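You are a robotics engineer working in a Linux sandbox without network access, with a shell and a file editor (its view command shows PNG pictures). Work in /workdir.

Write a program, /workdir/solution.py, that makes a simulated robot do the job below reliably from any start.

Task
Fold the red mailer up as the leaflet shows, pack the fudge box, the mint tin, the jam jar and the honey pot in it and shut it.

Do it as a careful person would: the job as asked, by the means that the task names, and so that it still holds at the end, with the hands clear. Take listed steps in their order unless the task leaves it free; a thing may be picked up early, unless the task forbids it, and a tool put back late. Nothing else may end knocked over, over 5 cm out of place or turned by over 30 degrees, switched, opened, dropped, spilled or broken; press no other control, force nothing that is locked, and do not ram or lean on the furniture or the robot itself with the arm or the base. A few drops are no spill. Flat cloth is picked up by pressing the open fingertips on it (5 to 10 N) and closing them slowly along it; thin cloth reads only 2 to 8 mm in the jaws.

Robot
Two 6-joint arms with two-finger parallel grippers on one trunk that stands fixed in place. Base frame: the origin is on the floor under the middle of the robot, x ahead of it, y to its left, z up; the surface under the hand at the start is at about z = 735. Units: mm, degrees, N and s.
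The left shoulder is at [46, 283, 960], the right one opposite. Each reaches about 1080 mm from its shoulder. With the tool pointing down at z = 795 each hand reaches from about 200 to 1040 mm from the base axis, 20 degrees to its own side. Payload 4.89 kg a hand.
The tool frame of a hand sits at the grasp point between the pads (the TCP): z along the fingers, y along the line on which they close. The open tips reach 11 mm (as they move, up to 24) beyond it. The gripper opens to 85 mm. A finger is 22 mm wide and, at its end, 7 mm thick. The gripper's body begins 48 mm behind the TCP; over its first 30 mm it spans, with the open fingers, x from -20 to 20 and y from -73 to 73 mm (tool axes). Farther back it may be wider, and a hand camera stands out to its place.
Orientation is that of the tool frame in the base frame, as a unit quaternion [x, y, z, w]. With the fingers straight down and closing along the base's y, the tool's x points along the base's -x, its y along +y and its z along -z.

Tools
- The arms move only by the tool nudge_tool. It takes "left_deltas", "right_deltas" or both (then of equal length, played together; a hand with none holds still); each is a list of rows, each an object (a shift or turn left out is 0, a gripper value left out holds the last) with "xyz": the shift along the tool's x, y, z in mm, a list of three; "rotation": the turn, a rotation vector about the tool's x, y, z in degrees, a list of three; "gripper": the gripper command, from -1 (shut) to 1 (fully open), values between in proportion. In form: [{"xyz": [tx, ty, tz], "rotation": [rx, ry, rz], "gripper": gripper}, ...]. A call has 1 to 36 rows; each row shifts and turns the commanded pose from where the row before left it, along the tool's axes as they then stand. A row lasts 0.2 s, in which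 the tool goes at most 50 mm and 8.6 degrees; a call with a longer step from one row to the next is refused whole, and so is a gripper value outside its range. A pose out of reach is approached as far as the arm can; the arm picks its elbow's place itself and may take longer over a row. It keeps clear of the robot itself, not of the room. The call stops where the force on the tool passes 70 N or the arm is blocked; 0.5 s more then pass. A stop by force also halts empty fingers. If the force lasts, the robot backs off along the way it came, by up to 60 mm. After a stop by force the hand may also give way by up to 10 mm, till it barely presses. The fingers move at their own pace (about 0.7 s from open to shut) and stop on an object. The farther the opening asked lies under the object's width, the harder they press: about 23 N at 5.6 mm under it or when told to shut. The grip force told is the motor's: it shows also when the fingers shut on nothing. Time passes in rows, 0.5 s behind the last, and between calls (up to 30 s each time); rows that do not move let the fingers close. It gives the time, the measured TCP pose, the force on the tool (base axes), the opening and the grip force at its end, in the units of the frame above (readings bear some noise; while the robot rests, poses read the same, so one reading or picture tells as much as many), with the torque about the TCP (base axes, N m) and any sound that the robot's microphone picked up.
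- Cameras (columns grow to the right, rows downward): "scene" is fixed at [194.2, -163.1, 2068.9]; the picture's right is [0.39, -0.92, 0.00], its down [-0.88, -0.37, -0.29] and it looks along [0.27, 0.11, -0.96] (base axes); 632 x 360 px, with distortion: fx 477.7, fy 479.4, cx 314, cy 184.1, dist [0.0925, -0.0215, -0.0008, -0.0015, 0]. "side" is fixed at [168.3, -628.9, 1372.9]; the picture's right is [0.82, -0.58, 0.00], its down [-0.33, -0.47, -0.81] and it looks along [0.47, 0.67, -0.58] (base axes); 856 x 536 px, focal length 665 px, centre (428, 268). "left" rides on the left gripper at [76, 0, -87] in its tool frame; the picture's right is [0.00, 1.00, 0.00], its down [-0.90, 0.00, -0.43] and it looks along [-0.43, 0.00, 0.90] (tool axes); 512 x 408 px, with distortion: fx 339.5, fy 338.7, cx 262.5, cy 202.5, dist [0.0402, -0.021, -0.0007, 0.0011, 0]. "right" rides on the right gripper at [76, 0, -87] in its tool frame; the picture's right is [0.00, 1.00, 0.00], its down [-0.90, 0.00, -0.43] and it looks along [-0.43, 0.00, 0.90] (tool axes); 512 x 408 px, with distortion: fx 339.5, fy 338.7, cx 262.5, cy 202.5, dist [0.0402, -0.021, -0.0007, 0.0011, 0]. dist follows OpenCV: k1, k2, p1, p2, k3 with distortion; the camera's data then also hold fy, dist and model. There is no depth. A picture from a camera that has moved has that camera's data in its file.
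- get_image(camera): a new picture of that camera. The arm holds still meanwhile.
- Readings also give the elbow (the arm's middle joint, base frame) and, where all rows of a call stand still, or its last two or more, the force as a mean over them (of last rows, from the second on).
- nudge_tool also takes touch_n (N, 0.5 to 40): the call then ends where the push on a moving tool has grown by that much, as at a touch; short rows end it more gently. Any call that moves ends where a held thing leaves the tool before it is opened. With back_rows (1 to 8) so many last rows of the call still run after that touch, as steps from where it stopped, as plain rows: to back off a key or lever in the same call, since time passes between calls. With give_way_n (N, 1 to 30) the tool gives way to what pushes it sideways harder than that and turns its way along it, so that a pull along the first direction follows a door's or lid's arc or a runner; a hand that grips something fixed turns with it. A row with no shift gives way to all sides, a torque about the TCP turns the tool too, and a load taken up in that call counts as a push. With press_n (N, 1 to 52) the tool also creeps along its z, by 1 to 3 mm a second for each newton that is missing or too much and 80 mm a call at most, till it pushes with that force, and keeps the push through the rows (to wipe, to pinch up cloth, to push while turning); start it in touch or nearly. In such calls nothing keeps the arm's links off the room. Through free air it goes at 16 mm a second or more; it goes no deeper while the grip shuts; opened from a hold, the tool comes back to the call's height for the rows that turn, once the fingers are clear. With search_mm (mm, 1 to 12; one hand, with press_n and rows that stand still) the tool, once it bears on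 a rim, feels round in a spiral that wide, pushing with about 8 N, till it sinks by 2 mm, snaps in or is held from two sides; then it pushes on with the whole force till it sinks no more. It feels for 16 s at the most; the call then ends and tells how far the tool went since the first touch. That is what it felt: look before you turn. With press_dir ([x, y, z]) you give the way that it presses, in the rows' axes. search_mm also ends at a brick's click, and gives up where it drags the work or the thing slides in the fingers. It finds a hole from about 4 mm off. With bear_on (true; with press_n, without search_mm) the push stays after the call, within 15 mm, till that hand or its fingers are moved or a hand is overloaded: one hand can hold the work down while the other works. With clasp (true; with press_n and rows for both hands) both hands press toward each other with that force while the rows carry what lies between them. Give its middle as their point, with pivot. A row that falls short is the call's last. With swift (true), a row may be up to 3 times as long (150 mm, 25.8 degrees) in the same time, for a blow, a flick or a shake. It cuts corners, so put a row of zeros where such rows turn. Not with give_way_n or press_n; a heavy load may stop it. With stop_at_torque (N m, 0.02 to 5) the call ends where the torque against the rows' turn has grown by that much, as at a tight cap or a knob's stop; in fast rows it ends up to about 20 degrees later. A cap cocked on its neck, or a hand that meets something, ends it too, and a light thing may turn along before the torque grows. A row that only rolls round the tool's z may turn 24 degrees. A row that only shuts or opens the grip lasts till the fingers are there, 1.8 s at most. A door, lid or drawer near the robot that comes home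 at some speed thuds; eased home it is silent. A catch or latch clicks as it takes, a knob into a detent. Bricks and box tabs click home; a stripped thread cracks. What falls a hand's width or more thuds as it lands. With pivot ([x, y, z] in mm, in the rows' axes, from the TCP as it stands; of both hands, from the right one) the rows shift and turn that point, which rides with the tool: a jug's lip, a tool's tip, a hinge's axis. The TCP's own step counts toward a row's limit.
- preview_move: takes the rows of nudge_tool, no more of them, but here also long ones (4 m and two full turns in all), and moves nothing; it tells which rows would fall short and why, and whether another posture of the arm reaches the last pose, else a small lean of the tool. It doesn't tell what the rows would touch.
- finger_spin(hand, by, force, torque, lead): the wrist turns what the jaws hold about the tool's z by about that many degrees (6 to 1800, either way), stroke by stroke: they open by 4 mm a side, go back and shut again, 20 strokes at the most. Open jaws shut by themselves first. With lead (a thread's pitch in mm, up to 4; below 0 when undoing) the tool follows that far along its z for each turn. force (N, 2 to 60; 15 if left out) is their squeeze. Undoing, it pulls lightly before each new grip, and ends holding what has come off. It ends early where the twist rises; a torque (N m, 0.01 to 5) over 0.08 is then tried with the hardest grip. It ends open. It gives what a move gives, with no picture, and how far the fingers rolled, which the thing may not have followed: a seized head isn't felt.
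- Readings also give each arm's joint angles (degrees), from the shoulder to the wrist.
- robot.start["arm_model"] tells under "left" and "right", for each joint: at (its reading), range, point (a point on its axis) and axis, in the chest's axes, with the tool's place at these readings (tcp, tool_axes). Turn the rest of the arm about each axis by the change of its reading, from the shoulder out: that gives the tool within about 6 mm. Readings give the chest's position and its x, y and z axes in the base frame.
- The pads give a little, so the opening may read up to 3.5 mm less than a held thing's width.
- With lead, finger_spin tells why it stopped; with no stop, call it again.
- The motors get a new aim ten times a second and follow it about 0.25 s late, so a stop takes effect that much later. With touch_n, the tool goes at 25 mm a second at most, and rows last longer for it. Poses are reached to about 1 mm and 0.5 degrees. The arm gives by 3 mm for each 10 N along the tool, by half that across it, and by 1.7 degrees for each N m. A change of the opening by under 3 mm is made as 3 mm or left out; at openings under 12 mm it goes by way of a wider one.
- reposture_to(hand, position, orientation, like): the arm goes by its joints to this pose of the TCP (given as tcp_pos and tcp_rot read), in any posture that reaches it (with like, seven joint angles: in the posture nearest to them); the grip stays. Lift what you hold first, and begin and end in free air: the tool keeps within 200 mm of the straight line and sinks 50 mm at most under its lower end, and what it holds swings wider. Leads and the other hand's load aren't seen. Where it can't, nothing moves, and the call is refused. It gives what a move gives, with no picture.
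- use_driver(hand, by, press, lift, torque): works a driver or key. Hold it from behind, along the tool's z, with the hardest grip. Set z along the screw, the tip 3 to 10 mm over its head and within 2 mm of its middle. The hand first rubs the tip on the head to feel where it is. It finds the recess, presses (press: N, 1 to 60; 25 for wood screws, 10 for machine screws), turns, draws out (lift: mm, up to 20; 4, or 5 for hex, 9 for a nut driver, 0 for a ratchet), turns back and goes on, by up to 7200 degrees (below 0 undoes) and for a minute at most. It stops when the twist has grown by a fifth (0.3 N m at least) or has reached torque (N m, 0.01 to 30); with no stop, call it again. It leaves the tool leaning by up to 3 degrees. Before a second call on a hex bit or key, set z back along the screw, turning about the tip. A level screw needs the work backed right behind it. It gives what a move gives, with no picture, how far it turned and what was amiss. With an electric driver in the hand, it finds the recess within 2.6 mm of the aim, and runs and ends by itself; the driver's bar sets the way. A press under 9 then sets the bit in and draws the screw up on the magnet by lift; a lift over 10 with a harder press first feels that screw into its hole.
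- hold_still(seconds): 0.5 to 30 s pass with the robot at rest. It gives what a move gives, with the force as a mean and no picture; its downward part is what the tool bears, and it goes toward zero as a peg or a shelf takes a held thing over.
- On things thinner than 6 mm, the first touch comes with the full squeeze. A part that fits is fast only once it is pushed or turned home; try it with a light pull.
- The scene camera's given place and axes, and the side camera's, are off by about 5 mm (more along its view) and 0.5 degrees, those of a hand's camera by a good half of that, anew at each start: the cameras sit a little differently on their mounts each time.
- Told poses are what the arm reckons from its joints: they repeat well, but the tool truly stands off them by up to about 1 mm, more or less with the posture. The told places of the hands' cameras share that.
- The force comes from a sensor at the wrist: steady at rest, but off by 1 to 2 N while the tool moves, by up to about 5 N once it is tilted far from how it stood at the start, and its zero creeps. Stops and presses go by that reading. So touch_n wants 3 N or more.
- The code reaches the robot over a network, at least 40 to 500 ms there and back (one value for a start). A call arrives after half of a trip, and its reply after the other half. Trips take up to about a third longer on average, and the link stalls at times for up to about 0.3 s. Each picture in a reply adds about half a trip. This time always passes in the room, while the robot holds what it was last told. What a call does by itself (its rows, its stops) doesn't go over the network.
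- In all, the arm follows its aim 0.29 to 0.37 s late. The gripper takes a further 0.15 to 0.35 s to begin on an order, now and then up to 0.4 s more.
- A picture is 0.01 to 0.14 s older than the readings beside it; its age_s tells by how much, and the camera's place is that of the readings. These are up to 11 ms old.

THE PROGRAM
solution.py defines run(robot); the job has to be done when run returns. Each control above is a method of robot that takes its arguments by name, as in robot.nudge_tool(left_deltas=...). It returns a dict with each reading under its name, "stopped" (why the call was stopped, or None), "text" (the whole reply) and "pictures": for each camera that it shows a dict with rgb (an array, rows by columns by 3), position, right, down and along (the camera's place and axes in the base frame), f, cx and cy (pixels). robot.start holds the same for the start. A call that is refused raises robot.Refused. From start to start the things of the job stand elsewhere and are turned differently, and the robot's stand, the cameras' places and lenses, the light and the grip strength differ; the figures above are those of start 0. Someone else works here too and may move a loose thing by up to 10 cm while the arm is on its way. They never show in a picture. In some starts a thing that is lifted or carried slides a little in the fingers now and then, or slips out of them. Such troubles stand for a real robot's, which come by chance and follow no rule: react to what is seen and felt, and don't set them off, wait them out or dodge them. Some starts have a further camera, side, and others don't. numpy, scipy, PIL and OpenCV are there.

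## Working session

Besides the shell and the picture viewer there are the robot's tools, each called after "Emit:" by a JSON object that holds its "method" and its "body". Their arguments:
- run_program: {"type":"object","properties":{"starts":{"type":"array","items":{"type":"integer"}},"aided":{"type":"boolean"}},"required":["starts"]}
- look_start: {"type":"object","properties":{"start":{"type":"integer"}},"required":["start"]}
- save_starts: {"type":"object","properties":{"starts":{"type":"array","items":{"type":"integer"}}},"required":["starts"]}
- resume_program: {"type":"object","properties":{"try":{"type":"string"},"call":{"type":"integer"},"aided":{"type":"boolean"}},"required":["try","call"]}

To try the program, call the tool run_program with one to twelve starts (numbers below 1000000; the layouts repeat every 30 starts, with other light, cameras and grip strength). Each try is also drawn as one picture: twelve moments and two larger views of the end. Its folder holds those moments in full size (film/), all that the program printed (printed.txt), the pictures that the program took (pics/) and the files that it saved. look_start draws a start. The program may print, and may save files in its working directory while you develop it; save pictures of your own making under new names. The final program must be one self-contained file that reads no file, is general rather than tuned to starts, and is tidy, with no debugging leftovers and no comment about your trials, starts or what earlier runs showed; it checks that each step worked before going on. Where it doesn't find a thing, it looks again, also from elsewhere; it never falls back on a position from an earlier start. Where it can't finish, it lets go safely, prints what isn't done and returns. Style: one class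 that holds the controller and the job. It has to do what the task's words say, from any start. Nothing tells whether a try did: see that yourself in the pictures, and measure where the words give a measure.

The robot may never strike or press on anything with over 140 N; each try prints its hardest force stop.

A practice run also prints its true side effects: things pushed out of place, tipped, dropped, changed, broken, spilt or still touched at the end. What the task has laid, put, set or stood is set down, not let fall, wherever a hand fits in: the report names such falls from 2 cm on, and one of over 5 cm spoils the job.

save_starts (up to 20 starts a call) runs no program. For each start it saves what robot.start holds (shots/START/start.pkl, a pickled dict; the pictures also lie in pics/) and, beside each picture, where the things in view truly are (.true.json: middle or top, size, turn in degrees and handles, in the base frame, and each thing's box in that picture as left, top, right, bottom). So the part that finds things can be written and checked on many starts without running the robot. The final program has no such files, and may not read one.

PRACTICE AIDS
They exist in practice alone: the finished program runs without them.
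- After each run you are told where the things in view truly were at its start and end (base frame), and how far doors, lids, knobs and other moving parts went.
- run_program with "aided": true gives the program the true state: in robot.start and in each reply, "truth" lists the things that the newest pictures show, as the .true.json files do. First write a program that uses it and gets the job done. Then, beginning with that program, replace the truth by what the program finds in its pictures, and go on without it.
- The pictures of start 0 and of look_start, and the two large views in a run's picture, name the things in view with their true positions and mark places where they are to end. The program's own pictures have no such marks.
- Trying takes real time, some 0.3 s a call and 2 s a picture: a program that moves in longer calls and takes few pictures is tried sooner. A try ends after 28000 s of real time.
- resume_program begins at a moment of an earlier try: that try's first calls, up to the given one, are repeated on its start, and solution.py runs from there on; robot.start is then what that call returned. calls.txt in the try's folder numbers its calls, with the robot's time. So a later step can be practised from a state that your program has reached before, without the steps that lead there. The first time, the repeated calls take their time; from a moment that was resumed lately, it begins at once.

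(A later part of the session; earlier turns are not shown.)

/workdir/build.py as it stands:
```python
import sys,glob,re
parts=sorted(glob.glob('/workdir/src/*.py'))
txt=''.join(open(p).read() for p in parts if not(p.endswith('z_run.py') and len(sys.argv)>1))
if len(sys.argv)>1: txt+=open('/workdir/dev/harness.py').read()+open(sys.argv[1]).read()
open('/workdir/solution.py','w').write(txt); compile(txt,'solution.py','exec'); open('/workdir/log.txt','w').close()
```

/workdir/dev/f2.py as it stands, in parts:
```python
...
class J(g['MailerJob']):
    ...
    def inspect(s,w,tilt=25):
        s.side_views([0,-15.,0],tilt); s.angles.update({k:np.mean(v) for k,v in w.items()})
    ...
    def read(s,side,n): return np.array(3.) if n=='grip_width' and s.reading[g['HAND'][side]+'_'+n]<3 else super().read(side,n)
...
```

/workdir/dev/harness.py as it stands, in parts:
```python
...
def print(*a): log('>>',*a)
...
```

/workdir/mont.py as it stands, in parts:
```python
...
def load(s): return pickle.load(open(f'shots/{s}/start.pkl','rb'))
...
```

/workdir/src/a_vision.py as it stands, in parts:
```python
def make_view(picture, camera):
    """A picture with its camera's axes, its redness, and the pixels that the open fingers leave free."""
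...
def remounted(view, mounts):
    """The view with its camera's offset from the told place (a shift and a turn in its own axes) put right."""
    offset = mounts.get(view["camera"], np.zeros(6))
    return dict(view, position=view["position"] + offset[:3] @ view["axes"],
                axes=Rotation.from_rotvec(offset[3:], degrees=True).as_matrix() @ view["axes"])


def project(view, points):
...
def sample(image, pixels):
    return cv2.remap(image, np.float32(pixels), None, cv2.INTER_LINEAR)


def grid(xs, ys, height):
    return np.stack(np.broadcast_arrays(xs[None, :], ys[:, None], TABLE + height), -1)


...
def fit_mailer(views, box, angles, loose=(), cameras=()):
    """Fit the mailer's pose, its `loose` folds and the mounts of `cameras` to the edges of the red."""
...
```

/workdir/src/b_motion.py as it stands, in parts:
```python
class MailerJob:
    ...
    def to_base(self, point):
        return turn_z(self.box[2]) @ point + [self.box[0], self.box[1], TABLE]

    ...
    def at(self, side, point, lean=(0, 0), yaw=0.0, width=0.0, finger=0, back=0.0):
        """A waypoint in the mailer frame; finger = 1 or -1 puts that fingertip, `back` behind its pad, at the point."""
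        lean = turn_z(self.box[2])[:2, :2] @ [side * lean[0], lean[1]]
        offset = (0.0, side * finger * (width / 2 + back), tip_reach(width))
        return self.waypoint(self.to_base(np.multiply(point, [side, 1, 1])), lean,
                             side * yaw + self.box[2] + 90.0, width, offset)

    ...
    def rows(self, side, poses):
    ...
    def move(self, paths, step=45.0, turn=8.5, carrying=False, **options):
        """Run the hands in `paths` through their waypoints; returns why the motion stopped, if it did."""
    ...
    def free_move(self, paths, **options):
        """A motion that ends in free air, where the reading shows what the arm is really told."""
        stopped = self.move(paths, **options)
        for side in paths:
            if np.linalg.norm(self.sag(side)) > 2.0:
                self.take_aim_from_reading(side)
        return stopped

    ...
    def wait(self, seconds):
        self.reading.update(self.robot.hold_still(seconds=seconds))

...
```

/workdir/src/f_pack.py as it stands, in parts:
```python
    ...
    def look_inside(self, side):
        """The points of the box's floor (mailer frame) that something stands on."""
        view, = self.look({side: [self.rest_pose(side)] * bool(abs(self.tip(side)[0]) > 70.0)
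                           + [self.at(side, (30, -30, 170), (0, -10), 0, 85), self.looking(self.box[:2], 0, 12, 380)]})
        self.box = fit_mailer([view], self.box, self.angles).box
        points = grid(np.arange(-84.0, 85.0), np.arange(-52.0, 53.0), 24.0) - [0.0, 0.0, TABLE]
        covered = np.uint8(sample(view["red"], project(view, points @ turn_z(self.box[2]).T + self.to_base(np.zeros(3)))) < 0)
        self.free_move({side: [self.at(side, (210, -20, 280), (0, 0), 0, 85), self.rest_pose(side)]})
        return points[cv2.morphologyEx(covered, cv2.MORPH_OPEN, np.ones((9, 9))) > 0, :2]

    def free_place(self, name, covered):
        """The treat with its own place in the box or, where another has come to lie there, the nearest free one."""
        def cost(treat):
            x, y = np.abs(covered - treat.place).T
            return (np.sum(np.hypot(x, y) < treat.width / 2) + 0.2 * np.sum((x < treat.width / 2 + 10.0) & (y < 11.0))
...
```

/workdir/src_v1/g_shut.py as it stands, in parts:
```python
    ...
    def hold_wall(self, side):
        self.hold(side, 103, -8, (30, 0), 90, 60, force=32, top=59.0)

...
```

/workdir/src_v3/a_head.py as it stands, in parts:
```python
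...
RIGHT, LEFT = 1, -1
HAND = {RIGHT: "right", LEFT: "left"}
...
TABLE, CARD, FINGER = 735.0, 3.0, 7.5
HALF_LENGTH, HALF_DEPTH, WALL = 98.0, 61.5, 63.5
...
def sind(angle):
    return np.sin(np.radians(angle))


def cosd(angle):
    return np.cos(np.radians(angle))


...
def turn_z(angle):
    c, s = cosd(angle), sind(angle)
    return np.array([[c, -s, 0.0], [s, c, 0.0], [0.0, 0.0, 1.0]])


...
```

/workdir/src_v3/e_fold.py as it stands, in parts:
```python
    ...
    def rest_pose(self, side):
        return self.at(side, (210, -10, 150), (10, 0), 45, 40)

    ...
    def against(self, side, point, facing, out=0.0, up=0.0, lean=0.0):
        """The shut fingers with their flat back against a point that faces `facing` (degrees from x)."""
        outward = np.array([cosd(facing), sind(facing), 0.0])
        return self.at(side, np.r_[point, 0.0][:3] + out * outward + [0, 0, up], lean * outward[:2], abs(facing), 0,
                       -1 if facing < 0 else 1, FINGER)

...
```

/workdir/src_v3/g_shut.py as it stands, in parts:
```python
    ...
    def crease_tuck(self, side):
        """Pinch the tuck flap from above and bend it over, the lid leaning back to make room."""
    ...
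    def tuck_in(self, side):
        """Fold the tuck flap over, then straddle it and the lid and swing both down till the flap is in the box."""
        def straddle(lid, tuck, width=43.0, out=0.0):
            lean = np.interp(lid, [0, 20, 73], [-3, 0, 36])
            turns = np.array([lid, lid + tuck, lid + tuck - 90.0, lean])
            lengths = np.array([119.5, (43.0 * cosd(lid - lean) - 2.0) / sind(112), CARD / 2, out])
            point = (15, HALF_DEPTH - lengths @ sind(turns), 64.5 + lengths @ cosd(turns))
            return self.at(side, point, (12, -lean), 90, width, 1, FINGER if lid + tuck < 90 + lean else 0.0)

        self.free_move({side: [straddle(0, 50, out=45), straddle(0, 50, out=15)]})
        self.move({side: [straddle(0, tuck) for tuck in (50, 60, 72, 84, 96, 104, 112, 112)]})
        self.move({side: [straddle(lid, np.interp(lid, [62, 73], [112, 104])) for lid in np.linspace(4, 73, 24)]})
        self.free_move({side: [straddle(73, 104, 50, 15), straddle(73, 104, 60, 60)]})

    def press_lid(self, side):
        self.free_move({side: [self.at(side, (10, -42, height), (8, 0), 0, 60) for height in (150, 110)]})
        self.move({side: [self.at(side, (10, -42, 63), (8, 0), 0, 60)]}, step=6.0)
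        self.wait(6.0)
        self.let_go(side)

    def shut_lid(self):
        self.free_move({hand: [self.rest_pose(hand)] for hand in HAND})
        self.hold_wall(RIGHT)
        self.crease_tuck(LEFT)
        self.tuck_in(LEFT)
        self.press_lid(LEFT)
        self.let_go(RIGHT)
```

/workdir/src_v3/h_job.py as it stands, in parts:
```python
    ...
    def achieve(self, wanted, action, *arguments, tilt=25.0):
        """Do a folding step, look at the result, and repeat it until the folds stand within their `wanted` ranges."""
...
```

```bash
cd /workdir && grep -n "crease_tuck\|tuck_in\|press_lid\|hold " runs/061_start55/moves.txt | tail -42 | cut -c1-190; tail -12 runs/061_start55/mylog.txt | cut -c1-220
```

```text
261:c313 hold t726.8 L tip[103.8 -7.9 61.1] e[-0. 0. 0.] F[0.8 -2.5 30.1] w63.4 
269:c324 hold t757.4 R tip[103.  -9.1 67.8] e[-0.1 -1.1 0.2] F[0.9 -2.3 -0.5] w60.5 
270:c325 hold t759.5 R tip[103.1 -8.1 62.1] e[0. 0. 0.] F[0.5 -5.6 30. ] w63.4 
278:c336 hold t791.0 R tip[103.2 -7.7 67.4] e[0.2 0.3 -0.2] F[0.7 -2.1 -0.8] w60.5 
279:c337 hold t793.2 R tip[103.3 -6.9 62.1] e[0. 0. 0.] F[1.1 -4.8 29.9] w63.7 
280:c338 crease_tuck t796.7 L tip[33.1 59.1 218.4] e[-1.9 -0.6 1.1] F[0.7 -0.3 0.4] w80.3 
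281:c339 crease_tuck t798.7 L tip[36.  60.5 206.3] e[1. 0.2 0.4] F[0.3 -0.4 0. ] w3.2 
282:c340 crease_tuck t802.8 L tip[35.5 96.7 179.5] e[0.6 -0.1 2.5] F[-0.5 -1.8 6.7] w3.2 
283:c342 crease_tuck t809.2 L tip[36.1 24.8 191.3] e[1.1 0.1 0. ] F[2. 0.3 2.1] w2.9 
284:c343 crease_tuck t812.1 L tip[35.6 23.8 276.5] e[0.6 -0.6 -0.4] F[0.1 -0.4 -0.4] w40.0 
285:c344 tuck_in t814.0 L tip[15.7 58.7 226.9] e[0.9 0.3 -0.1] F[0.4 -0.1 0.2] w42.9 
286:c345 tuck_in t816.6 L tip[15.6 40.9 169.5] e[0.7 -0.5 1.8] F[0.6 -0.9 5. ] w43.2 
287:c346 tuck_in t822.3 L tip[17. -37.5 79.2] e[0.7 1.2 1.7] F[-1.1 2.7 5.8] w44.2 
288:c347 tuck_in t823.7 L tip[17.3 -67.2 129.9] e[0.4 -0.1 -1. ] F[-0.4 0. -0.4] w60.5 
289:c348 press_lid t827.9 L tip[10.4 -42.3 110.9] e[0.4 -0.4 0.8] F[0.3 -1.1 1.6] w60.5 
290:c349 press_lid t831.3 L tip[13.6 -41.2 69.9] e[3.2 0.7 6.1] F[8.7 -2.4 15.5] w63.4 
296:c358 hold t856.3 R tip[103.3 -8.3 67.4] e[0.2 -0.3 -0.2] F[1.2 -2.3 -0.6] w60.5 
297:c359 hold t858.4 R tip[103.6 -7.8 62.1] e[0. 0. 0.] F[1.1 -5.1 29.5] w63.7 
298:c360 crease_tuck t862.9 L tip[36.1 58.7 217.1] e[1.1 -1.1 -0.2] F[0.6 -0.1 0.1] w80.3 
299:c361 crease_tuck t865.2 L tip[35.6 59.1 206.1] e[0.6 -1.3 0.1] F[0.7 -0.2 0.2] w0.0 
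300:c362 crease_tuck t868.6 L tip[35.8 95.8 177. ] e[1. -0.9 0.1] F[-0.4 -1.  1.3] w0.0 
301:c364 crease_tuck t874.9 L tip[35.9 23.2 190.7] e[1.1 -1.3 -0.6] F[-0.1 -0.5 0.6] w0.0 
302:c365 crease_tuck t877.8 L tip[35.1 22.7 276.8] e[0.1 -1.9 -0.1] F[0.2 -0.7 -0.1] w40.0 
303:c366 tuck_in t880.7 L tip[14.6 57.2 227.8] e[-0.1 -1.4 0.8] F[0.7 -0.1 -0.2] w42.9 
304:c367 tuck_in t884.1 L tip[14.3 40.9 168.4] e[-0.4 -0.8 0.7] F[0.8 -0.1 0.4] w42.9 
305:c368 tuck_in t890.8 L tip[17.1 -40.5 78.4] e[0.7 -1.7 0.9] F[-1. -2.1 4. ] w44.5 
306:c369 tuck_in t892.2 L tip[17.9 -68.9 130.7] e[1. -1.8 -0.2] F[0.2 -0.3 -0.2] w60.5 
307:c370 press_lid t896.3 L tip[10.1 -41.7 110.5] e[0. 0.2 0.4] F[0.6 -0.6 1. ] w60.5 
308:c371 press_lid t898.9 L tip[13.2 -41.6 70.7] e[2.7 0.4 7. ] F[8.8 -4.2 17.5] w63.4 
314:c380 hold t923.0 R tip[103.4 -8.6 67.8] e[0.4 -0.6 0.2] F[1.3 -2.1 -0.9] w60.5 
315:c381 hold t925.8 R tip[103.5 -7.1 61.7] e[0. 0. 0.] F[1. -5.3 30.4] w63.7 
316:c382 crease_tuck t929.4 L tip[35.3 60.3 217.7] e[0.3 0.5 0.6] F[0.3 -0.2 0.3] w79.7 
317:c383 crease_tuck t931.7 L tip[35.2 60.6 206.7] e[0.2 0.2 0.7] F[0.2 -0.6 0.2] w0.0 
318:c384 crease_tuck t935.0 L tip[35.5 97. 178.6] e[0.5 0.3 1.7] F[-0.8 -0.6 1.1] w0.0 
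319:c386 crease_tuck t941.4 L tip[34.7 25.6 192.1] e[-0.3 1.1 0.9] F[-0.8 0.  0.9] w0.0 
320:c387 crease_tuck t944.3 L tip[34.9 24.3 277.6] e[-0.2 -0.1 0.8] F[0.1 -0.4 -0.2] w40.0 
321:c388 tuck_in t946.3 L tip[14.8 58.9 228.1] e[0. 0.5 1.1] F[0.3 -0.3 0.4] w42.9 
322:c389 tuck_in t948.8 L tip[14.8 42.3 168.6] e[0. 0.7 0.9] F[0.3 -0.3 -0.1] w42.9 
323:c390 tuck_in t954.6 L tip[15.5 -38.4 79.6] e[-1.  0.4 2.1] F[-0.7 -2.3 4.3] w44.5 
324:c391 tuck_in t956.6 L tip[16.3 -66.6 131.7] e[-0.6 0.4 0.8] F[-0.4 -0.6 0.3] w60.5 
325:c392 press_lid t960.7 L tip[9.5 -41.2 111.2] e[-0.6 0.9 1.1] F[0.2 -0.8 1.4] w60.5 
326:c393 press_lid t963.3 L tip[12.5 -41.  70.6] e[2. 1. 7.] F[8.7 -4.8 17.1] w62.7 
   t670 c285 picked jam jar [599.9 401.   90. ] true [598.0, 401.0, 753.0] yaw 0 w 38.4
   t686 c292 inside 6455 [523.   -0.5 -92. ] [('fudg', [16.0, -30.0, 14.0], 0), ('mint', [-26.0, 23.0, 15.0], 0), ('jam ', [36.0, 25.0, 21.0], 0), ('hone', [-399.0, -59.0, 18.0], 0)]
   t700 c300 picked honey pot [478.9 399.2  45. ] true [478.0, 400.0, 753.0] yaw 0 w 38.4
   t716 c307 inside 7880 [522.5  -0.5 -92. ] [('fudg', [16.0, -30.0, 14.0], 0), ('mint', [-26.0, 24.0, 15.0], 0), ('jam ', [36.0, 26.0, 21.0], 0), ('hone', [-45.0, -24.0, 21.0], 0)]
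== t718 c310 inspect:shut box[518.1  -0.2 -92.1] err[ 1.1  0.8 -0.1] tilt0 [193 210]/[200 213] FW=89 BW=90 TUCK=3/4 rFE=92 rBE=97 rO=88/90 rT=98/84 rI=88/95 lFE=91 lBE=95 lO=89/90 lT=95/89 lI=91/90
== t751 c322 inspect:fold_wing box[517.9  -0.7 -92.2] err[ 0.9  0.3 -0.2] tilt0 [200 212]/[208 215] FW=89 BW=88 TUCK=3/4 rW=91/93 rFE=92 rBE=96 rO=88/90 rT=98/84 rI=88/95 lFE=90 lBE=94 lO=89/90 lT=95/89 lI=90/90
== t784 c334 inspect:fold_wing box[518.3  -0.6 -92. ] err[ 0.3  0.4 -0. ] tilt0 [202 226]/[207 230] FW=90 BW=88 TUCK=2/4 rW=91/93 rFE=91 rBE=96 rO=88/90 rT=99/84 rI=88/95 lW=93/94 lFE=86 lBE=94 lO=89/90 lT=95/89 lI=90/91
== t849 c356 inspect:shut_lid box[518.8   1.4 -91.9] err[0.8 0.4 0.1] tilt0 [169 166]/[199 202] FW=91 BW=91 LID=54 TUCK=51 rW=94/93 rFE=91/90 rBE=96 rO=90/90 rT=99/84 rI=88/96 lW=96/94 lFE=83/90 lBE=85 lO=92/90 lT=97/88 
== t916 c378 inspect:shut_lid box[519.7   1.2 -91.6] err[ 0.7  0.2 -0.6] tilt0 [183 164]/[203 196] FW=98 BW=91 LID=54 TUCK=51 rW=96/93 rFE=92/90 rBE=96 rO=91/90 rT=99/84 rI=88/96 lW=99/94 lFE=91/90 lBE=83 lO=92/90 lT=97/
== t979 c399 inspect:shut_lid box[520.4   2.2 -91.4] err[ 0.4  0.2 -0.4] tilt0 [180 172]/[198 203] FW=99 BW=91 LID=54 TUCK=51 rW=99/93 rFE=92/90 rBE=96 rO=90/90 rT=99/83 rI=88/96 lW=103/94 lFE=95/90 lBE=84 lO=93/90 lT=96
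>> Stopped: the card did not stay folded. Not done: shutting the lid.
real 1666 robot 988
```

```bash
cd /workdir && python3 - <<'EOF'
def sub(path, old, new):
    t=open(path).read(); assert t.count(old)==1,(path,old); open(path,'w').write(t.replace(old,new))
G='src/g_shut.py'
sub(G,'''        self.free_move({side: [straddle(0, 50, out=45), straddle(0, 50, out=15)]})
''','''        def bearing(lid, lean, up=0.0):
            point = (15, HALF_DEPTH - 86.0 * sind(lid), 66.0 + 86.0 * cosd(lid) + up)
            return self.at(side, point, (12, -lean), 90, 43, -1)

        self.free_move({side: [straddle(0, 50, out=45), straddle(0, 50, out=15)]})
''')
sub(G,'''        self.free_move({side: [straddle(73, 104, 50, 15), straddle(73, 104, 60, 60)]})
''','''        self.move({side: [bearing(*stage) for stage in ((74, 30), (76, 22), (79, 10), (84, 0), (90, 0))]}, step=5.0)
        self.wait(4.0)
        self.free_move({side: [bearing(90, 0, height) for height in (15, 70)]})
''')
sub(G,'''straddle it and the lid and swing both down till the flap is in the box."""''','''straddle it and the lid and swing both down.

        Once the flap is in the box, the finger on the lid goes on alone.
        """''')
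sub(G,'''    def shut_lid(self):
        self.free_move({hand: [self.rest_pose(hand)] for hand in HAND})
        self.hold_wall(RIGHT)
        self.crease_tuck(LEFT)
        self.tuck_in(LEFT)
        self.press_lid(LEFT)
''','''    def reopen_lid(self, side):
        """Push a lid whose tuck flap missed the box back upright, by the flap's edge."""
        def push(lid, out=0.0, up=-22.0):
            turns, lengths = np.array([lid, lid + self.angles["tuck"]]), np.array([119.5, 57.0])
            return self.against(side, (35, HALF_DEPTH - lengths @ sind(turns), 64.5 + lengths @ cosd(turns)), -90, out, up)

        lid = self.angles["lid"]
        self.free_move({side: [self.at(side, (190, -90, 220), (0, 0), 90), push(lid, 15, 70), push(lid, 15)]})
        self.move({side: [push(angle) for angle in np.linspace(lid, -22, 16)]})
        self.wait(3.0)
        self.free_move({side: [push(-10), push(5, 10), push(5, 10, 50)]})

    def shut_lid(self):
        self.free_move({hand: [self.rest_pose(hand)] for hand in HAND})
        self.hold_wall(RIGHT)
        if self.angles["lid"] < 62.0 or self.angles["tuck"] < 75.0:
            if self.angles["lid"] > 15.0:
                self.reopen_lid(LEFT)
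            if self.angles["tuck"] < 30.0:
                self.crease_tuck(LEFT)
            self.tuck_in(LEFT)
        self.press_lid(LEFT)
''')
EOF
cat > dev/state.py <<'EOF'
"""state.py run_start time : python text that restores the job's state as of the first look at or after that robot time"""
import pickle,sys,numpy as np
S=pickle.load(open(f'runs/{sys.argv[1]}/shots.pkl','rb')); s=[s for s in S if s['t']>=float(sys.argv[2])][0]
print(f"    j.box=np.array({s['box'].round(2).tolist()}); j.angles={ {k:round(float(v),1) for k,v in s['angles'].items()} }")
print(f"    j.mounts={{k:np.array(v) for k,v in { {k:v.round(3).tolist() for k,v in s['mounts'].items()} }.items()}}")
EOF
(echo "def experiment(j):"; python3 dev/state.py 061_start55 900; cat <<'EOF'
    j.edge=287; j.end=534; j.leaflet=780
    j.achieve({"lid": (85, 125), "tuck": (75, 105)}, j.shut_lid, tilt=55.0)
EOF
) > dev/x8.py; cat dev/x8.py | cut -c1-250; python3 build.py dev/x8.py; sed -n 354,359p runs/061_start55/calls.txt | cut -c1-150
```

```text
def experiment(j):
    j.box=np.array([518.84, 1.38, -91.85]); j.angles={'base': 0.0, 'front': 90.5, 'back': 91.3, 'lid': 53.7, 'tuck': 51.3, ('front ear', 1): 91.5, ('front ear', -1): 83.1, ('back ear', 1): 95.8, ('back ear', -1): 84.8, ('wing', 1): 93.5, ('wing', -1)
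    j.mounts={k:np.array(v) for k,v in {'right': [-1.21, -1.971, 6.352, 0.062, 0.024, -0.215], 'left': [0.763, 0.383, 2.951, -0.119, 0.005, -0.016]}.items()}
    j.edge=287; j.end=534; j.leaflet=780
    j.achieve({"lid": (85, 125), "tuck": (75, 105)}, j.shut_lid, tilt=55.0)
354 849.2 s nudge_tool
355 849.5 s get_image
356 849.8 s get_image
357 853.1 s nudge_tool
358 856.3 s nudge_tool
359 858.4 s nudge_tool
```

Emit:
{"method": "resume_program", "body": {"try": "061_start55", "call": 356, "aided": true}}

```text
start 55: the program ran to its end; ended at 919 s after 23 calls; force stops 0; side effects: none; picture: runs/062_start55/film.png
truly, at the start (base frame, mm): red mailer middle [426.0, -87.0, 736.0], turned -104.0 degrees; fudge box middle [613.0, -439.0, 746.0], turned 48.0 degrees; red mailer inside top [430.0, -87.0, 738.0], turned -104.0 degrees; mint tin middle [496.0, -323.0, 747.0], turned 178.0 degrees; jam jar middle [363.0, 159.0, 753.0], turned 170.0 degrees; honey pot middle [412.0, 335.0, 753.0], turned -172.0 degrees; red mailer left inner wall middle [474.0, 107.0, 736.0], turned to 0.0 degrees (shut 90.0, open 0.0); red mailer left wall top middle [465.0, 74.0, 736.0], turned to 0.0 degrees (shut 90.0, open 0.0); red mailer left back ear middle [544.0, 10.0, 736.0], turned to 0.0 degrees (shut 90.0, open 0.0); red mailer left outer wall middle [457.0, 40.0, 736.0], turned to 0.0 degrees (shut 90.0, open 0.0); red mailer left lid wing middle [632.0, -24.0, 736.0], turned to 0.0 degrees (shut 90.0, open 0.0); red mailer left front ear middle [366.0, 54.0, 736.0], turned to -0.0 degrees (shut 90.0, open 0.0); red mailer right back ear middle [486.0, -227.0, 736.0], turned to 0.0 degrees (shut 90.0, open 0.0); red mailer right inner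 wall middle [378.0, -280.0, 736.0], turned to 0.0 degrees (shut 90.0, open 0.0); red mailer right wall top middle [386.0, -247.0, 736.0], turned to 0.0 degrees (shut 90.0, open 0.0); red mailer right lid wing middle [580.0, -238.0, 736.0], turned to 0.0 degrees (shut 90.0, open 0.0)
truly, at the end (base frame, mm): red mailer middle [519.0, 2.0, 736.0], turned -92.0 degrees; fudge box middle [494.0, -12.0, 749.0], turned 88.0 degrees; red mailer inside top [523.0, 2.0, 738.0], turned -92.0 degrees; mint tin middle [549.0, 28.0, 750.0], turned -138.0 degrees; jam jar middle [550.0, -34.0, 756.0], turned 168.0 degrees; honey pot middle [503.0, 48.0, 756.0], turned -174.0 degrees; red mailer left wall top middle [522.0, 97.0, 800.0], turned to 87.7 degrees (shut 90.0, open 0.0); red mailer right wall top middle [516.0, -93.0, 800.0], turned to 83.4 degrees (shut 90.0, open 0.0); red mailer left outer wall middle [522.0, 101.0, 768.0], turned to 89.6 degrees (shut 90.0, open 0.0); red mailer right outer wall middle [516.0, -96.0, 768.0], turned to 89.6 degrees (shut 90.0, open 0.0); red mailer left front ear middle [488.0, 98.0, 767.0], turned to 89.5 degrees (shut 90.0, open 0.0); red mailer left inner wall middle [522.0, 93.0, 769.0], turned to 91.7 degrees (shut 90.0, open 0.0); red mailer right inner wall middle [516.0, -89.0, 769.0], turned to 95.9 degrees (shut 90.0, open 0.0); red mailer right front ear middle [482.0, -92.0, 767.0], turned to 89.7 degrees (shut 90.0, open 0.0); red mailer left lid wing middle [523.0, 87.0, 774.0], turned to 93.9 degrees (shut 90.0, open 0.0); red mailer right lid wing middle [517.0, -84.0, 774.0], turned to 93.2 degrees (shut 90.0, open 0.0)
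truly, parts that move: red mailer left inner wall turns from 90 (shut) to 0 (open) degrees: 0 at the start, 0 to 137 on the way, 91.7 at the end; red mailer left wall top turns from 90 (shut) to 0 (open) degrees: 0 at the start, -0.6 to 90.6 on the way, 87.7 at the end; red mailer left back ear turns from 90 (shut) to 0 (open) degrees: 0 at the start, -47.4 to 165.4 on the way, 89.7 at the end; red mailer left outer wall turns from 90 (shut) to 0 (open) degrees: 0 at the start, -0.9 to 90.5 on the way, 89.6 at the end; red mailer left lid wing turns from 90 (shut) to 0 (open) degrees: 0 at the start, -1.5 to 160.2 on the way, 93.9 at the end; red mailer left front ear turns from 90 (shut) to 0 (open) degrees: -0 at the start, -38 to 167.7 on the way, 89.5 at the end; red mailer right back ear turns from 90 (shut) to 0 (open) degrees: 0 at the start, -47.4 to 165.8 on the way, 89.6 at the end; red mailer right inner wall turns from 90 (shut) to 0 (open) degrees: 0 at the start, 0 to 138.4 on the way, 95.9 at the end
```

```bash
cd /workdir && cut -c1-200 runs/062_start55/mylog.txt
```

```text
----------- 13:10:36
t852.8 R tip[209.9 -9.7 149.2] e[-0.2 0.4 -0.8] F[1.2 -1.1 -0.5] w40.3 L tip[210.2 -10.4 150. ] e[0.1 -0.5 0. ] F[0.9 -0.  0.2] w40.3 
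t856.0 R tip[103.4 -8.  66.4] e[0.3 0.1 -1.2] F[0.9 -2.4 -0.8] w60.5 
t858.1 R tip[104.1 -7.5 61.8] e[0. 0. 0.] F[2.2 -4.1 30.3] w63.7 
t862.0 L tip[35.7 -114.4  99.1] e[0.7 -2.1 0.6] F[0.5 -0.  0. ] w0.0 
t866.9 L tip[34.4 71.2 201.8] e[-0.6 0.4 -1.2] F[0.4 -0.9 -0.2] w0.0 
t873.5 L tip[34.3 -12.3 264. ] e[-0.8 1.6 -1.2] F[0.3 -0.4 -0.2] w0.0 
t875.0 L tip[14.5 58.1 227.8] e[-0.3 -0.3 0.8] F[0.4 -0.5 0.1] w42.9 
t877.6 L tip[13.5 41.3 172.3] e[-1.4 -0.2 3.9] F[-2.9 -1.3 8.1] w47.4 
t883.3 L tip[15.8 -40.9 79.3] e[-0.6 -1.8 1.4] F[-1.6 -3.1 4.7] w47.7 
t887.3 L tip[14.7 -45.2 66.5] e[-0.5 0.8 -0. ] F[0.5 -0.6 0.9] w46.4 
t893.6 L tip[15.2 -44.3 134.7] e[0.1 1.7 -1.2] F[0.1 -0.3 -0.4] w42.9 
t897.1 L tip[9.3 -42.7 110.6] e[-0.7 -0.5 0.4] F[0.7 -0.1 0.4] w60.8 
t899.7 L tip[9.6 -42.8 66. ] e[-0.5 -0.8 2.7] F[2.2 -3.6 7.3] w61.4 
t909.5 L tip[209.3 -10.1 150.1] e[-0.6 -0.  0. ] F[0.3 -0.1 0. ] w40.6 
t913.9 R tip[210.3 -10.1 150.3] e[0.5 -0.1 0.3] F[0.1 -0.7 -0.6] w40.0 
t917.7 R tip[297.  -5.9 212.9] e[-0.2 -0.5 -0.1] F[1.1 -2.7 -1.3] w85.1 L tip[296.4 -25.2 211.9] e[-0.8 -0.6 -1.1] F[-0.4 -0.2 -0.4] w85.1 
== t918 c23 inspect:shut_lid box[520.1   2.4 -91.8] err[1.1 0.4 0.2] tilt0 [215 223]/[226 232] FW=90 BW=90 LID=86 TUCK=91 rW=95/93 rFE=92/90 rBE=96 rO=90/90 rT=99/83 rI=88/96 lW=97/94 lFE=84/90 lBE=83
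real 152 robot 918
```

View /workdir/runs/062_start55/film.png

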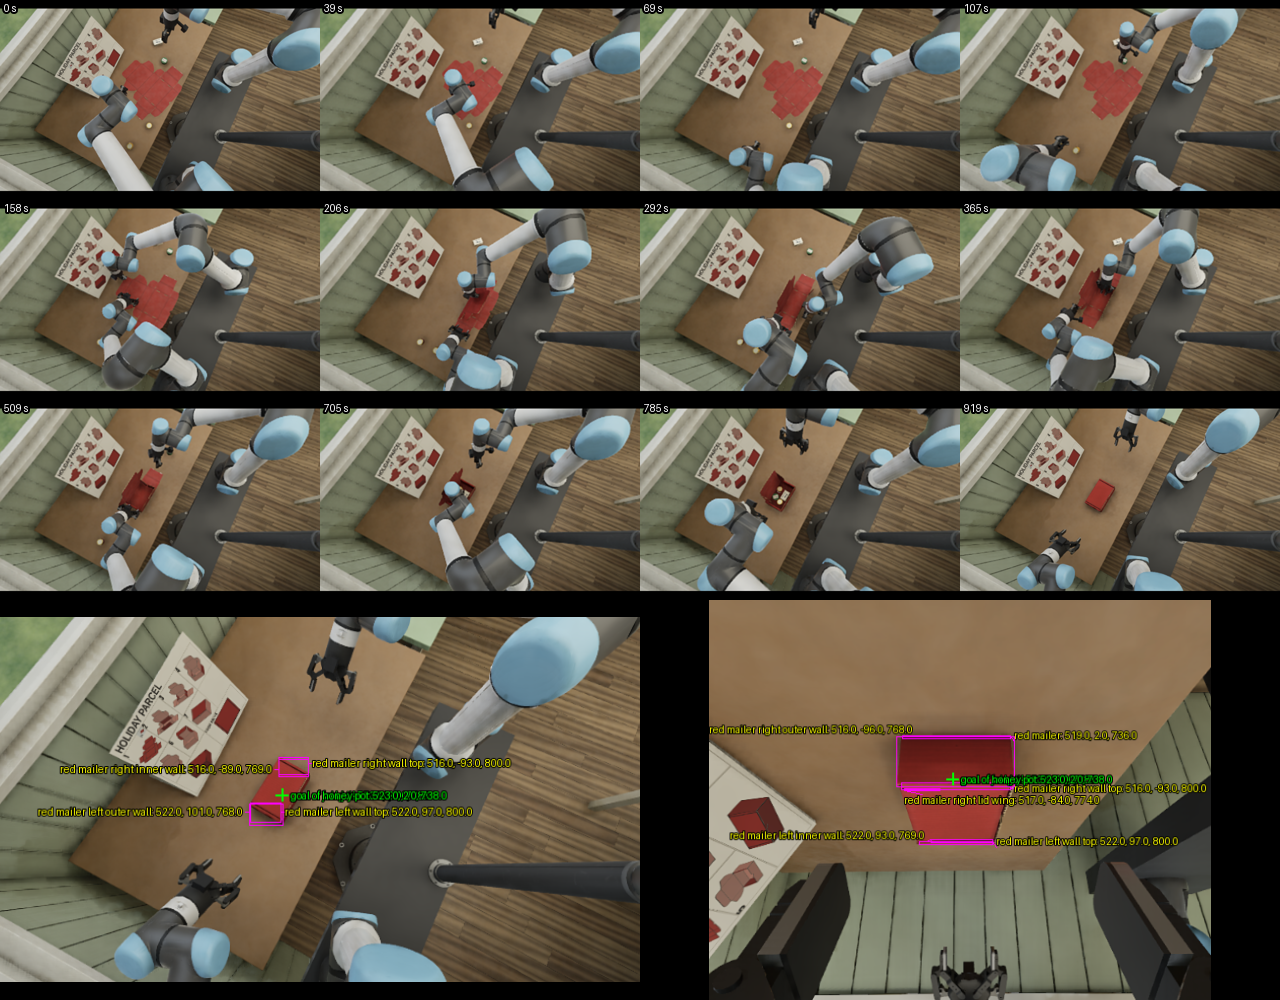

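```bash
cd /workdir && python3 - <<'EOF'
def sub(path, old, new):
    t=open(path).read(); assert t.count(old)==1,(path,old); open(path,'w').write(t.replace(old,new))
P='src/f_pack.py'
sub(P,'''        self.box = fit_mailer([view], self.box, self.angles).box
        points = grid(np.arange(-84.0, 85.0), np.arange(-52.0, 53.0), 24.0) - [0.0, 0.0, TABLE]
        covered = np.uint8(sample(view["red"], project(view, points @ turn_z(self.box[2]).T + self.to_base(np.zeros(3)))) < 0)
        self.free_move({side: [self.at(side, (210, -20, 280), (0, 0), 0, 85), self.rest_pose(side)]})
''','''        self.free_move({side: [self.at(side, (210, -20, 280), (0, 0), 0, 85), self.rest_pose(side)]})
        fit = fit_mailer([view], self.box, self.angles, ["back", "lid", "tuck"])
        if fit.confirmed.sum() < 0.6 * fit.expected.sum() or np.abs(fit.box - self.box).max() > 5.0:
            self.inspect({})
        points = grid(np.arange(-84.0, 85.0), np.arange(-52.0, 53.0), 24.0) - [0.0, 0.0, TABLE]
        covered = np.uint8(sample(view["red"], project(view, points @ turn_z(self.box[2]).T + self.to_base(np.zeros(3)))) < 0)
''')
EOF
cat > /tmp/e5.py <<'EOF'
import pickle,sys,numpy as np,glob,json
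exec(open('src/a_head.py').read()+open('src/a_vision.py').read()); np.set_printoptions(suppress=True,precision=1,linewidth=200)
for r in ('061_start33','061_start35','061_start48','061_start43','061_start59','061_start40','061_start55'):
    S=pickle.load(open(f'runs/{r}/shots.pkl','rb')); out=[]; box=None
    for s in S:
        if 'look_inside' not in s['who']: continue
        box=s['box'] if box is None else box
        v=remounted(make_view(s['pic'],s['camera']),s['mounts']); f=fit_mailer([v],box,s['angles'],['back','lid','tuck'])
        points = grid(np.arange(-84.0, 85.0), np.arange(-52.0, 53.0), 24.0) - [0.0, 0.0, TABLE]
        c = np.uint8(sample(v["red"], project(v, points @ turn_z(box[2]).T + [box[0],box[1],TABLE])) < 0)
        out.append(f"{f.box-box} {f.confirmed[0]}/{f.expected[0]} {int(cv2.morphologyEx(c, cv2.MORPH_OPEN, np.ones((9, 9))).sum())}")
    print(r,' | '.join(out))
EOF
python3 /tmp/e5.py; python3 dev/v2.py 061_start33 061_start59 | cut -c1-200
```

```text
061_start33 [5.6 0.1 0.1] 150/153 3090 | [ 5.7 -0.1  0.1] 146/153 5068 | [ 5.9 -0.2  0.2] 142/148 6354 | [0.1 0.1 0.1] 119/147 7758
061_start35 [ 0.1 -0.7  0.1] 100/137 3080 | [ 6.7 -0.6  0.1] 130/141 5115 | [-0.3 -0.3  0.2] 124/158 6403 | [-0.3 -0.3  0.2] 104/145 7961
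061_start48 [ 0.8 -1.   0.1] 115/145 3091 | [ 6.  -1.1 -0. ] 112/147 5123 | [ 6.2 -0.2  0.1] 143/155 6334 | [ 3.7 -0.1  1.4] 80/149 7813
061_start43 [ 5.8 -0.5  0.1] 149/162 3119 | [ 5.  -0.2  0.1] 148/160 5006 | [ 5.3 -0.5  0.2] 154/161 6298 | [ 4.7 -0.3  0.1] 145/157 7876
061_start59 [ 5.1 -0.2  0.1] 97/144 3361 | [ 5.  -0.3  0. ] 91/148 5404 | [ 4.8 -2.2  0.1] 94/151 6683 | [ 4.7 -2.1  0.2] 90/151 8193
061_start40 [6.2 0.1 0.1] 149/159 3094 | [6.1 0.2 0.1] 147/159 5135 | [6.1 0.  0.1] 143/157 6531 | [6.1 0.1 0.1] 138/157 7938
061_start55 [ 4.6 -0.1  0.1] 119/147 3129 | [-1.2  0.2  0.2] 92/150 5191 | [ 5.7 -0.3  0.1] 134/150 6616 | [ 5.  -0.2  0.1] 115/154 8173
1.0s 2.2s [531.2 -21.9 -90.1] [ 0. -0. -0.] [228 226] [230 231] BW=89 LID=1/2 TUCK=3/4 rBE=-20/-19 lBE=-19/-19
0.7s 1.5s [541.6 -20.7 -88.4] [-0. -0. -0.] [190 200] [229 211] FW=87 BW=88 LID=1/1 TUCK=3/4 rFE=10/-14 lFE=-14/-14
0.5s 1.5s [542.  -20.8 -88.5] [0. 0. 0.] [233 219] [241 223] BW=84 LID=1/1 TUCK=3/4 rFE=95/94 rBE=97/97
0.5s 1.3s [543.7 -21.1 -89.1] [-0.  0.  0.] [229 221] [241 232] BW=84 LID=1/1 TUCK=3/4 lFE=94/96 lBE=95/95
0.5s 1.3s [541.2 -21.5 -91. ] [-0. -0.  0.] [201 183] [217 189] BW=91 LID=1/2 TUCK=4/4 lO=89/90 lT=91/86 lI=89/93
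0.5s 1.6s [542.7 -23.4 -91.7] [ 0. -0. -0.] [197 191] [202 209] BW=90 LID=1/-0 TUCK=3/4 rO=89/90 rT=88/86 rI=98/94
0.1s 1.0s [542.8 -23.7 -91.8] [-0. -0. -0.] [199 212] [208 219] BW=90 LID=1/-0 TUCK=3/4
0.4s 1.3s [543.1 -23.7 -91.7] [-0. -0.  0.] [207 214] [214 224] BW=88 LID=1/-1 TUCK=3/4 rW=91/92
0.4s 1.3s [543.5 -23.3 -91.6] [ 0. -0. -0.] [201 219] [209 234] BW=88 LID=1/-1 TUCK=2/4 lW=91/92
0.6s 1.7s [544.9 -21.6 -91.7] [ 0.  -0.2 -0. ] [177 187] [186 199] BW=89 LID=110 TUCK=93
0.9s 2.0s [572.7 -55.5 -91.2] [-0.  0. -0.] [224 224] [226 226] BW=89 LID=1/2 TUCK=3/4 rBE=-19/-19 lBE=-19/-19
0.6s 1.6s [577.8 -54.  -90.8] [5.9 0.1 1.4] [170 156] [271 266] FW=105 BW=85 LID=3/1 TUCK=2/4 rFE=3/-12 lFE=2/-12
0.5s 1.3s [584.5 -54.3 -89.5] [ 0. -0.  0.] [195 174] [279 265] BW=84 LID=1/1 TUCK=3/4 rFE=94/94 rBE=97/96
0.4s 1.3s [586.8 -55.1 -90.3] [-0.  0. -0.] [228 229] [239 236] BW=84 LID=2/1 TUCK=3/4 lFE=93/94 lBE=96/97
0.7s 1.7s [584.7 -56.1 -91.2] [ 0.  0. -0.] [213 191] [225 196] BW=90 LID=3/1 TUCK=3/4 lO=88/90 lT=91/91 lI=89/88
0.7s 1.6s [586.6 -56.4 -92.3] [-0.  -0.1  0. ] [175 193] [180 202] BW=90 LID=1/-0 TUCK=3/4 rO=89/90 rT=90/83 rI=89/96
0.1s 0.9s [586.8 -58.2 -92.3] [-0. -0.  0.] [172 194] [180 210] BW=90 LID=1/-0 TUCK=3/4
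0.4s 1.3s [585.7 -60.  -92.7] [ 0. -0. -0.] [187 201] [193 217] BW=88 LID=0/-1 TUCK=3/4 rW=94/95
0.3s 1.2s [586.3 -60.2 -92.7] [-0.  -0.1 -0. ] [176 209] [189 221] BW=88 LID=0/-1 TUCK=3/4 lW=92/92
0.6s 1.5s [587.6 -59.8 -92.7] [-0. -0.  0.] [202 228] [214 243] BW=90 LID=87 TUCK=89
```

```bash
cd /workdir && sed -i 's/\["back", "lid", "tuck"\])$/["front", "back", "lid", "tuck"])/; s/fit.confirmed.sum() < 0.6 \* fit.expected.sum() or np.abs(fit.box - self.box).max() > 5.0/fit.confirmed.sum() < 0.5 * fit.expected.sum() or np.abs(fit.box - self.box).max() > 9.0/' src/f_pack.py && grep -h "fold_front_wall\|fold_ears" runs/061_start{59,35,40}/mylog.txt | cut -c1-200; cat > /tmp/e6.py <<'EOF'
import pickle,sys,numpy as np,glob,json
exec(open('src/a_head.py').read()+open('src/a_vision.py').read()); np.set_printoptions(suppress=True,precision=1,linewidth=200)
S=[s for s in pickle.load(open(f'runs/{sys.argv[1]}/shots.pkl','rb')) if sys.argv[2] in s['who']]; rows=[]
for i in map(int,sys.argv[3:]):
    s=S[i]; v=remounted(make_view(s['pic'],s['camera']),s['mounts'])
    old=v['rgb']@np.float32([1,-1.48,0])
    rows.append(np.hstack([s['pic']['rgb'][:,:,::-1]]+[cv2.cvtColor(np.uint8(np.clip(a,0,255)),cv2.COLOR_GRAY2BGR) for a in(64+v['redness']*3,(v['red']>0)*160+(old>8)*90)]))
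cv2.imwrite('v0.png',cv2.resize(np.vstack(rows),None,fx=.8,fy=.8,interpolation=cv2.INTER_AREA))
EOF
python3 /tmp/e6.py 061_start59 inspect 2 3
```

```text
== t268 c128 inspect:fold_front_wall box[583.7 -53.9 -89.4] err[ 0.7  1.1 -0.4] tilt0 [183 202]/[222 214] FW=87 BW=87 TUCK=3/4 rFE=10/-12 rBE=-3/-19 lFE=-13/-12 lBE=-19/-19
== t317 c145 inspect:fold_ears box[584.5 -54.3 -89.5] err[ 0.5  0.7 -0.5] tilt0 [227 222]/[239 225] FW=79 BW=84 TUCK=3/4 rFE=95/94 rBE=97/96 lFE=-12/-12 lBE=-19/-19
== t371 c163 inspect:fold_ears box[586.8 -55.1 -90.3] err[ 0.8  0.9 -0.3] tilt0 [229 228]/[240 237] FW=88 BW=84 TUCK=3/4 rFE=94/94 rBE=97/96 lFE=98/94 lBE=96/97
== t264 c115 inspect:fold_front_wall box[581.1 -50.2 -86.9] err[-0.9 -0.2  0.1] tilt0 [194 192]/[224 202] FW=87 BW=88 TUCK=3/4 rFE=-11/-12 rBE=-5/-20 lFE=-13/-12 lBE=-21/-20
== t313 c131 inspect:fold_ears box[582.1 -50.3 -87. ] err[-0.9  0.7 -0. ] tilt0 [226 211]/[237 225] FW=79 BW=86 TUCK=3/4 rFE=97/97 rBE=95/95 lFE=-13/-12 lBE=-21/-20
== t370 c150 inspect:fold_ears box[584.3 -50.8 -87.8] err[-0.7  0.2  0.2] tilt0 [225 224]/[237 238] FW=88 BW=85 TUCK=3/4 rFE=96/97 rBE=95/95 lFE=94/93 lBE=97/95
== t263 c136 inspect:fold_front_wall box[540.8 -23.8 -89.7] err[-0.2 -0.8  0.3] tilt0 [191 199]/[227 214] FW=87 BW=86 TUCK=3/4 rFE=11/-13 rBE=-2/-16 lFE=-14/-13 lBE=-17/-16
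== t307 c153 inspect:fold_ears box[541.4 -24.1 -89.7] err[-0.6 -0.1  0.3] tilt0 [229 217]/[239 219] FW=80 BW=82 TUCK=3/4 rFE=96/93 rBE=97/96 lFE=-14/-13 lBE=-17/-16
== t359 c172 inspect:fold_ears box[543.1 -24.6 -90.5] err[-0.9 -0.6  0.5] tilt0 [231 230]/[237 239] FW=88 BW=82 TUCK=3/4 rFE=95/93 rBE=96/96 lFE=94/96 lBE=96/95
```

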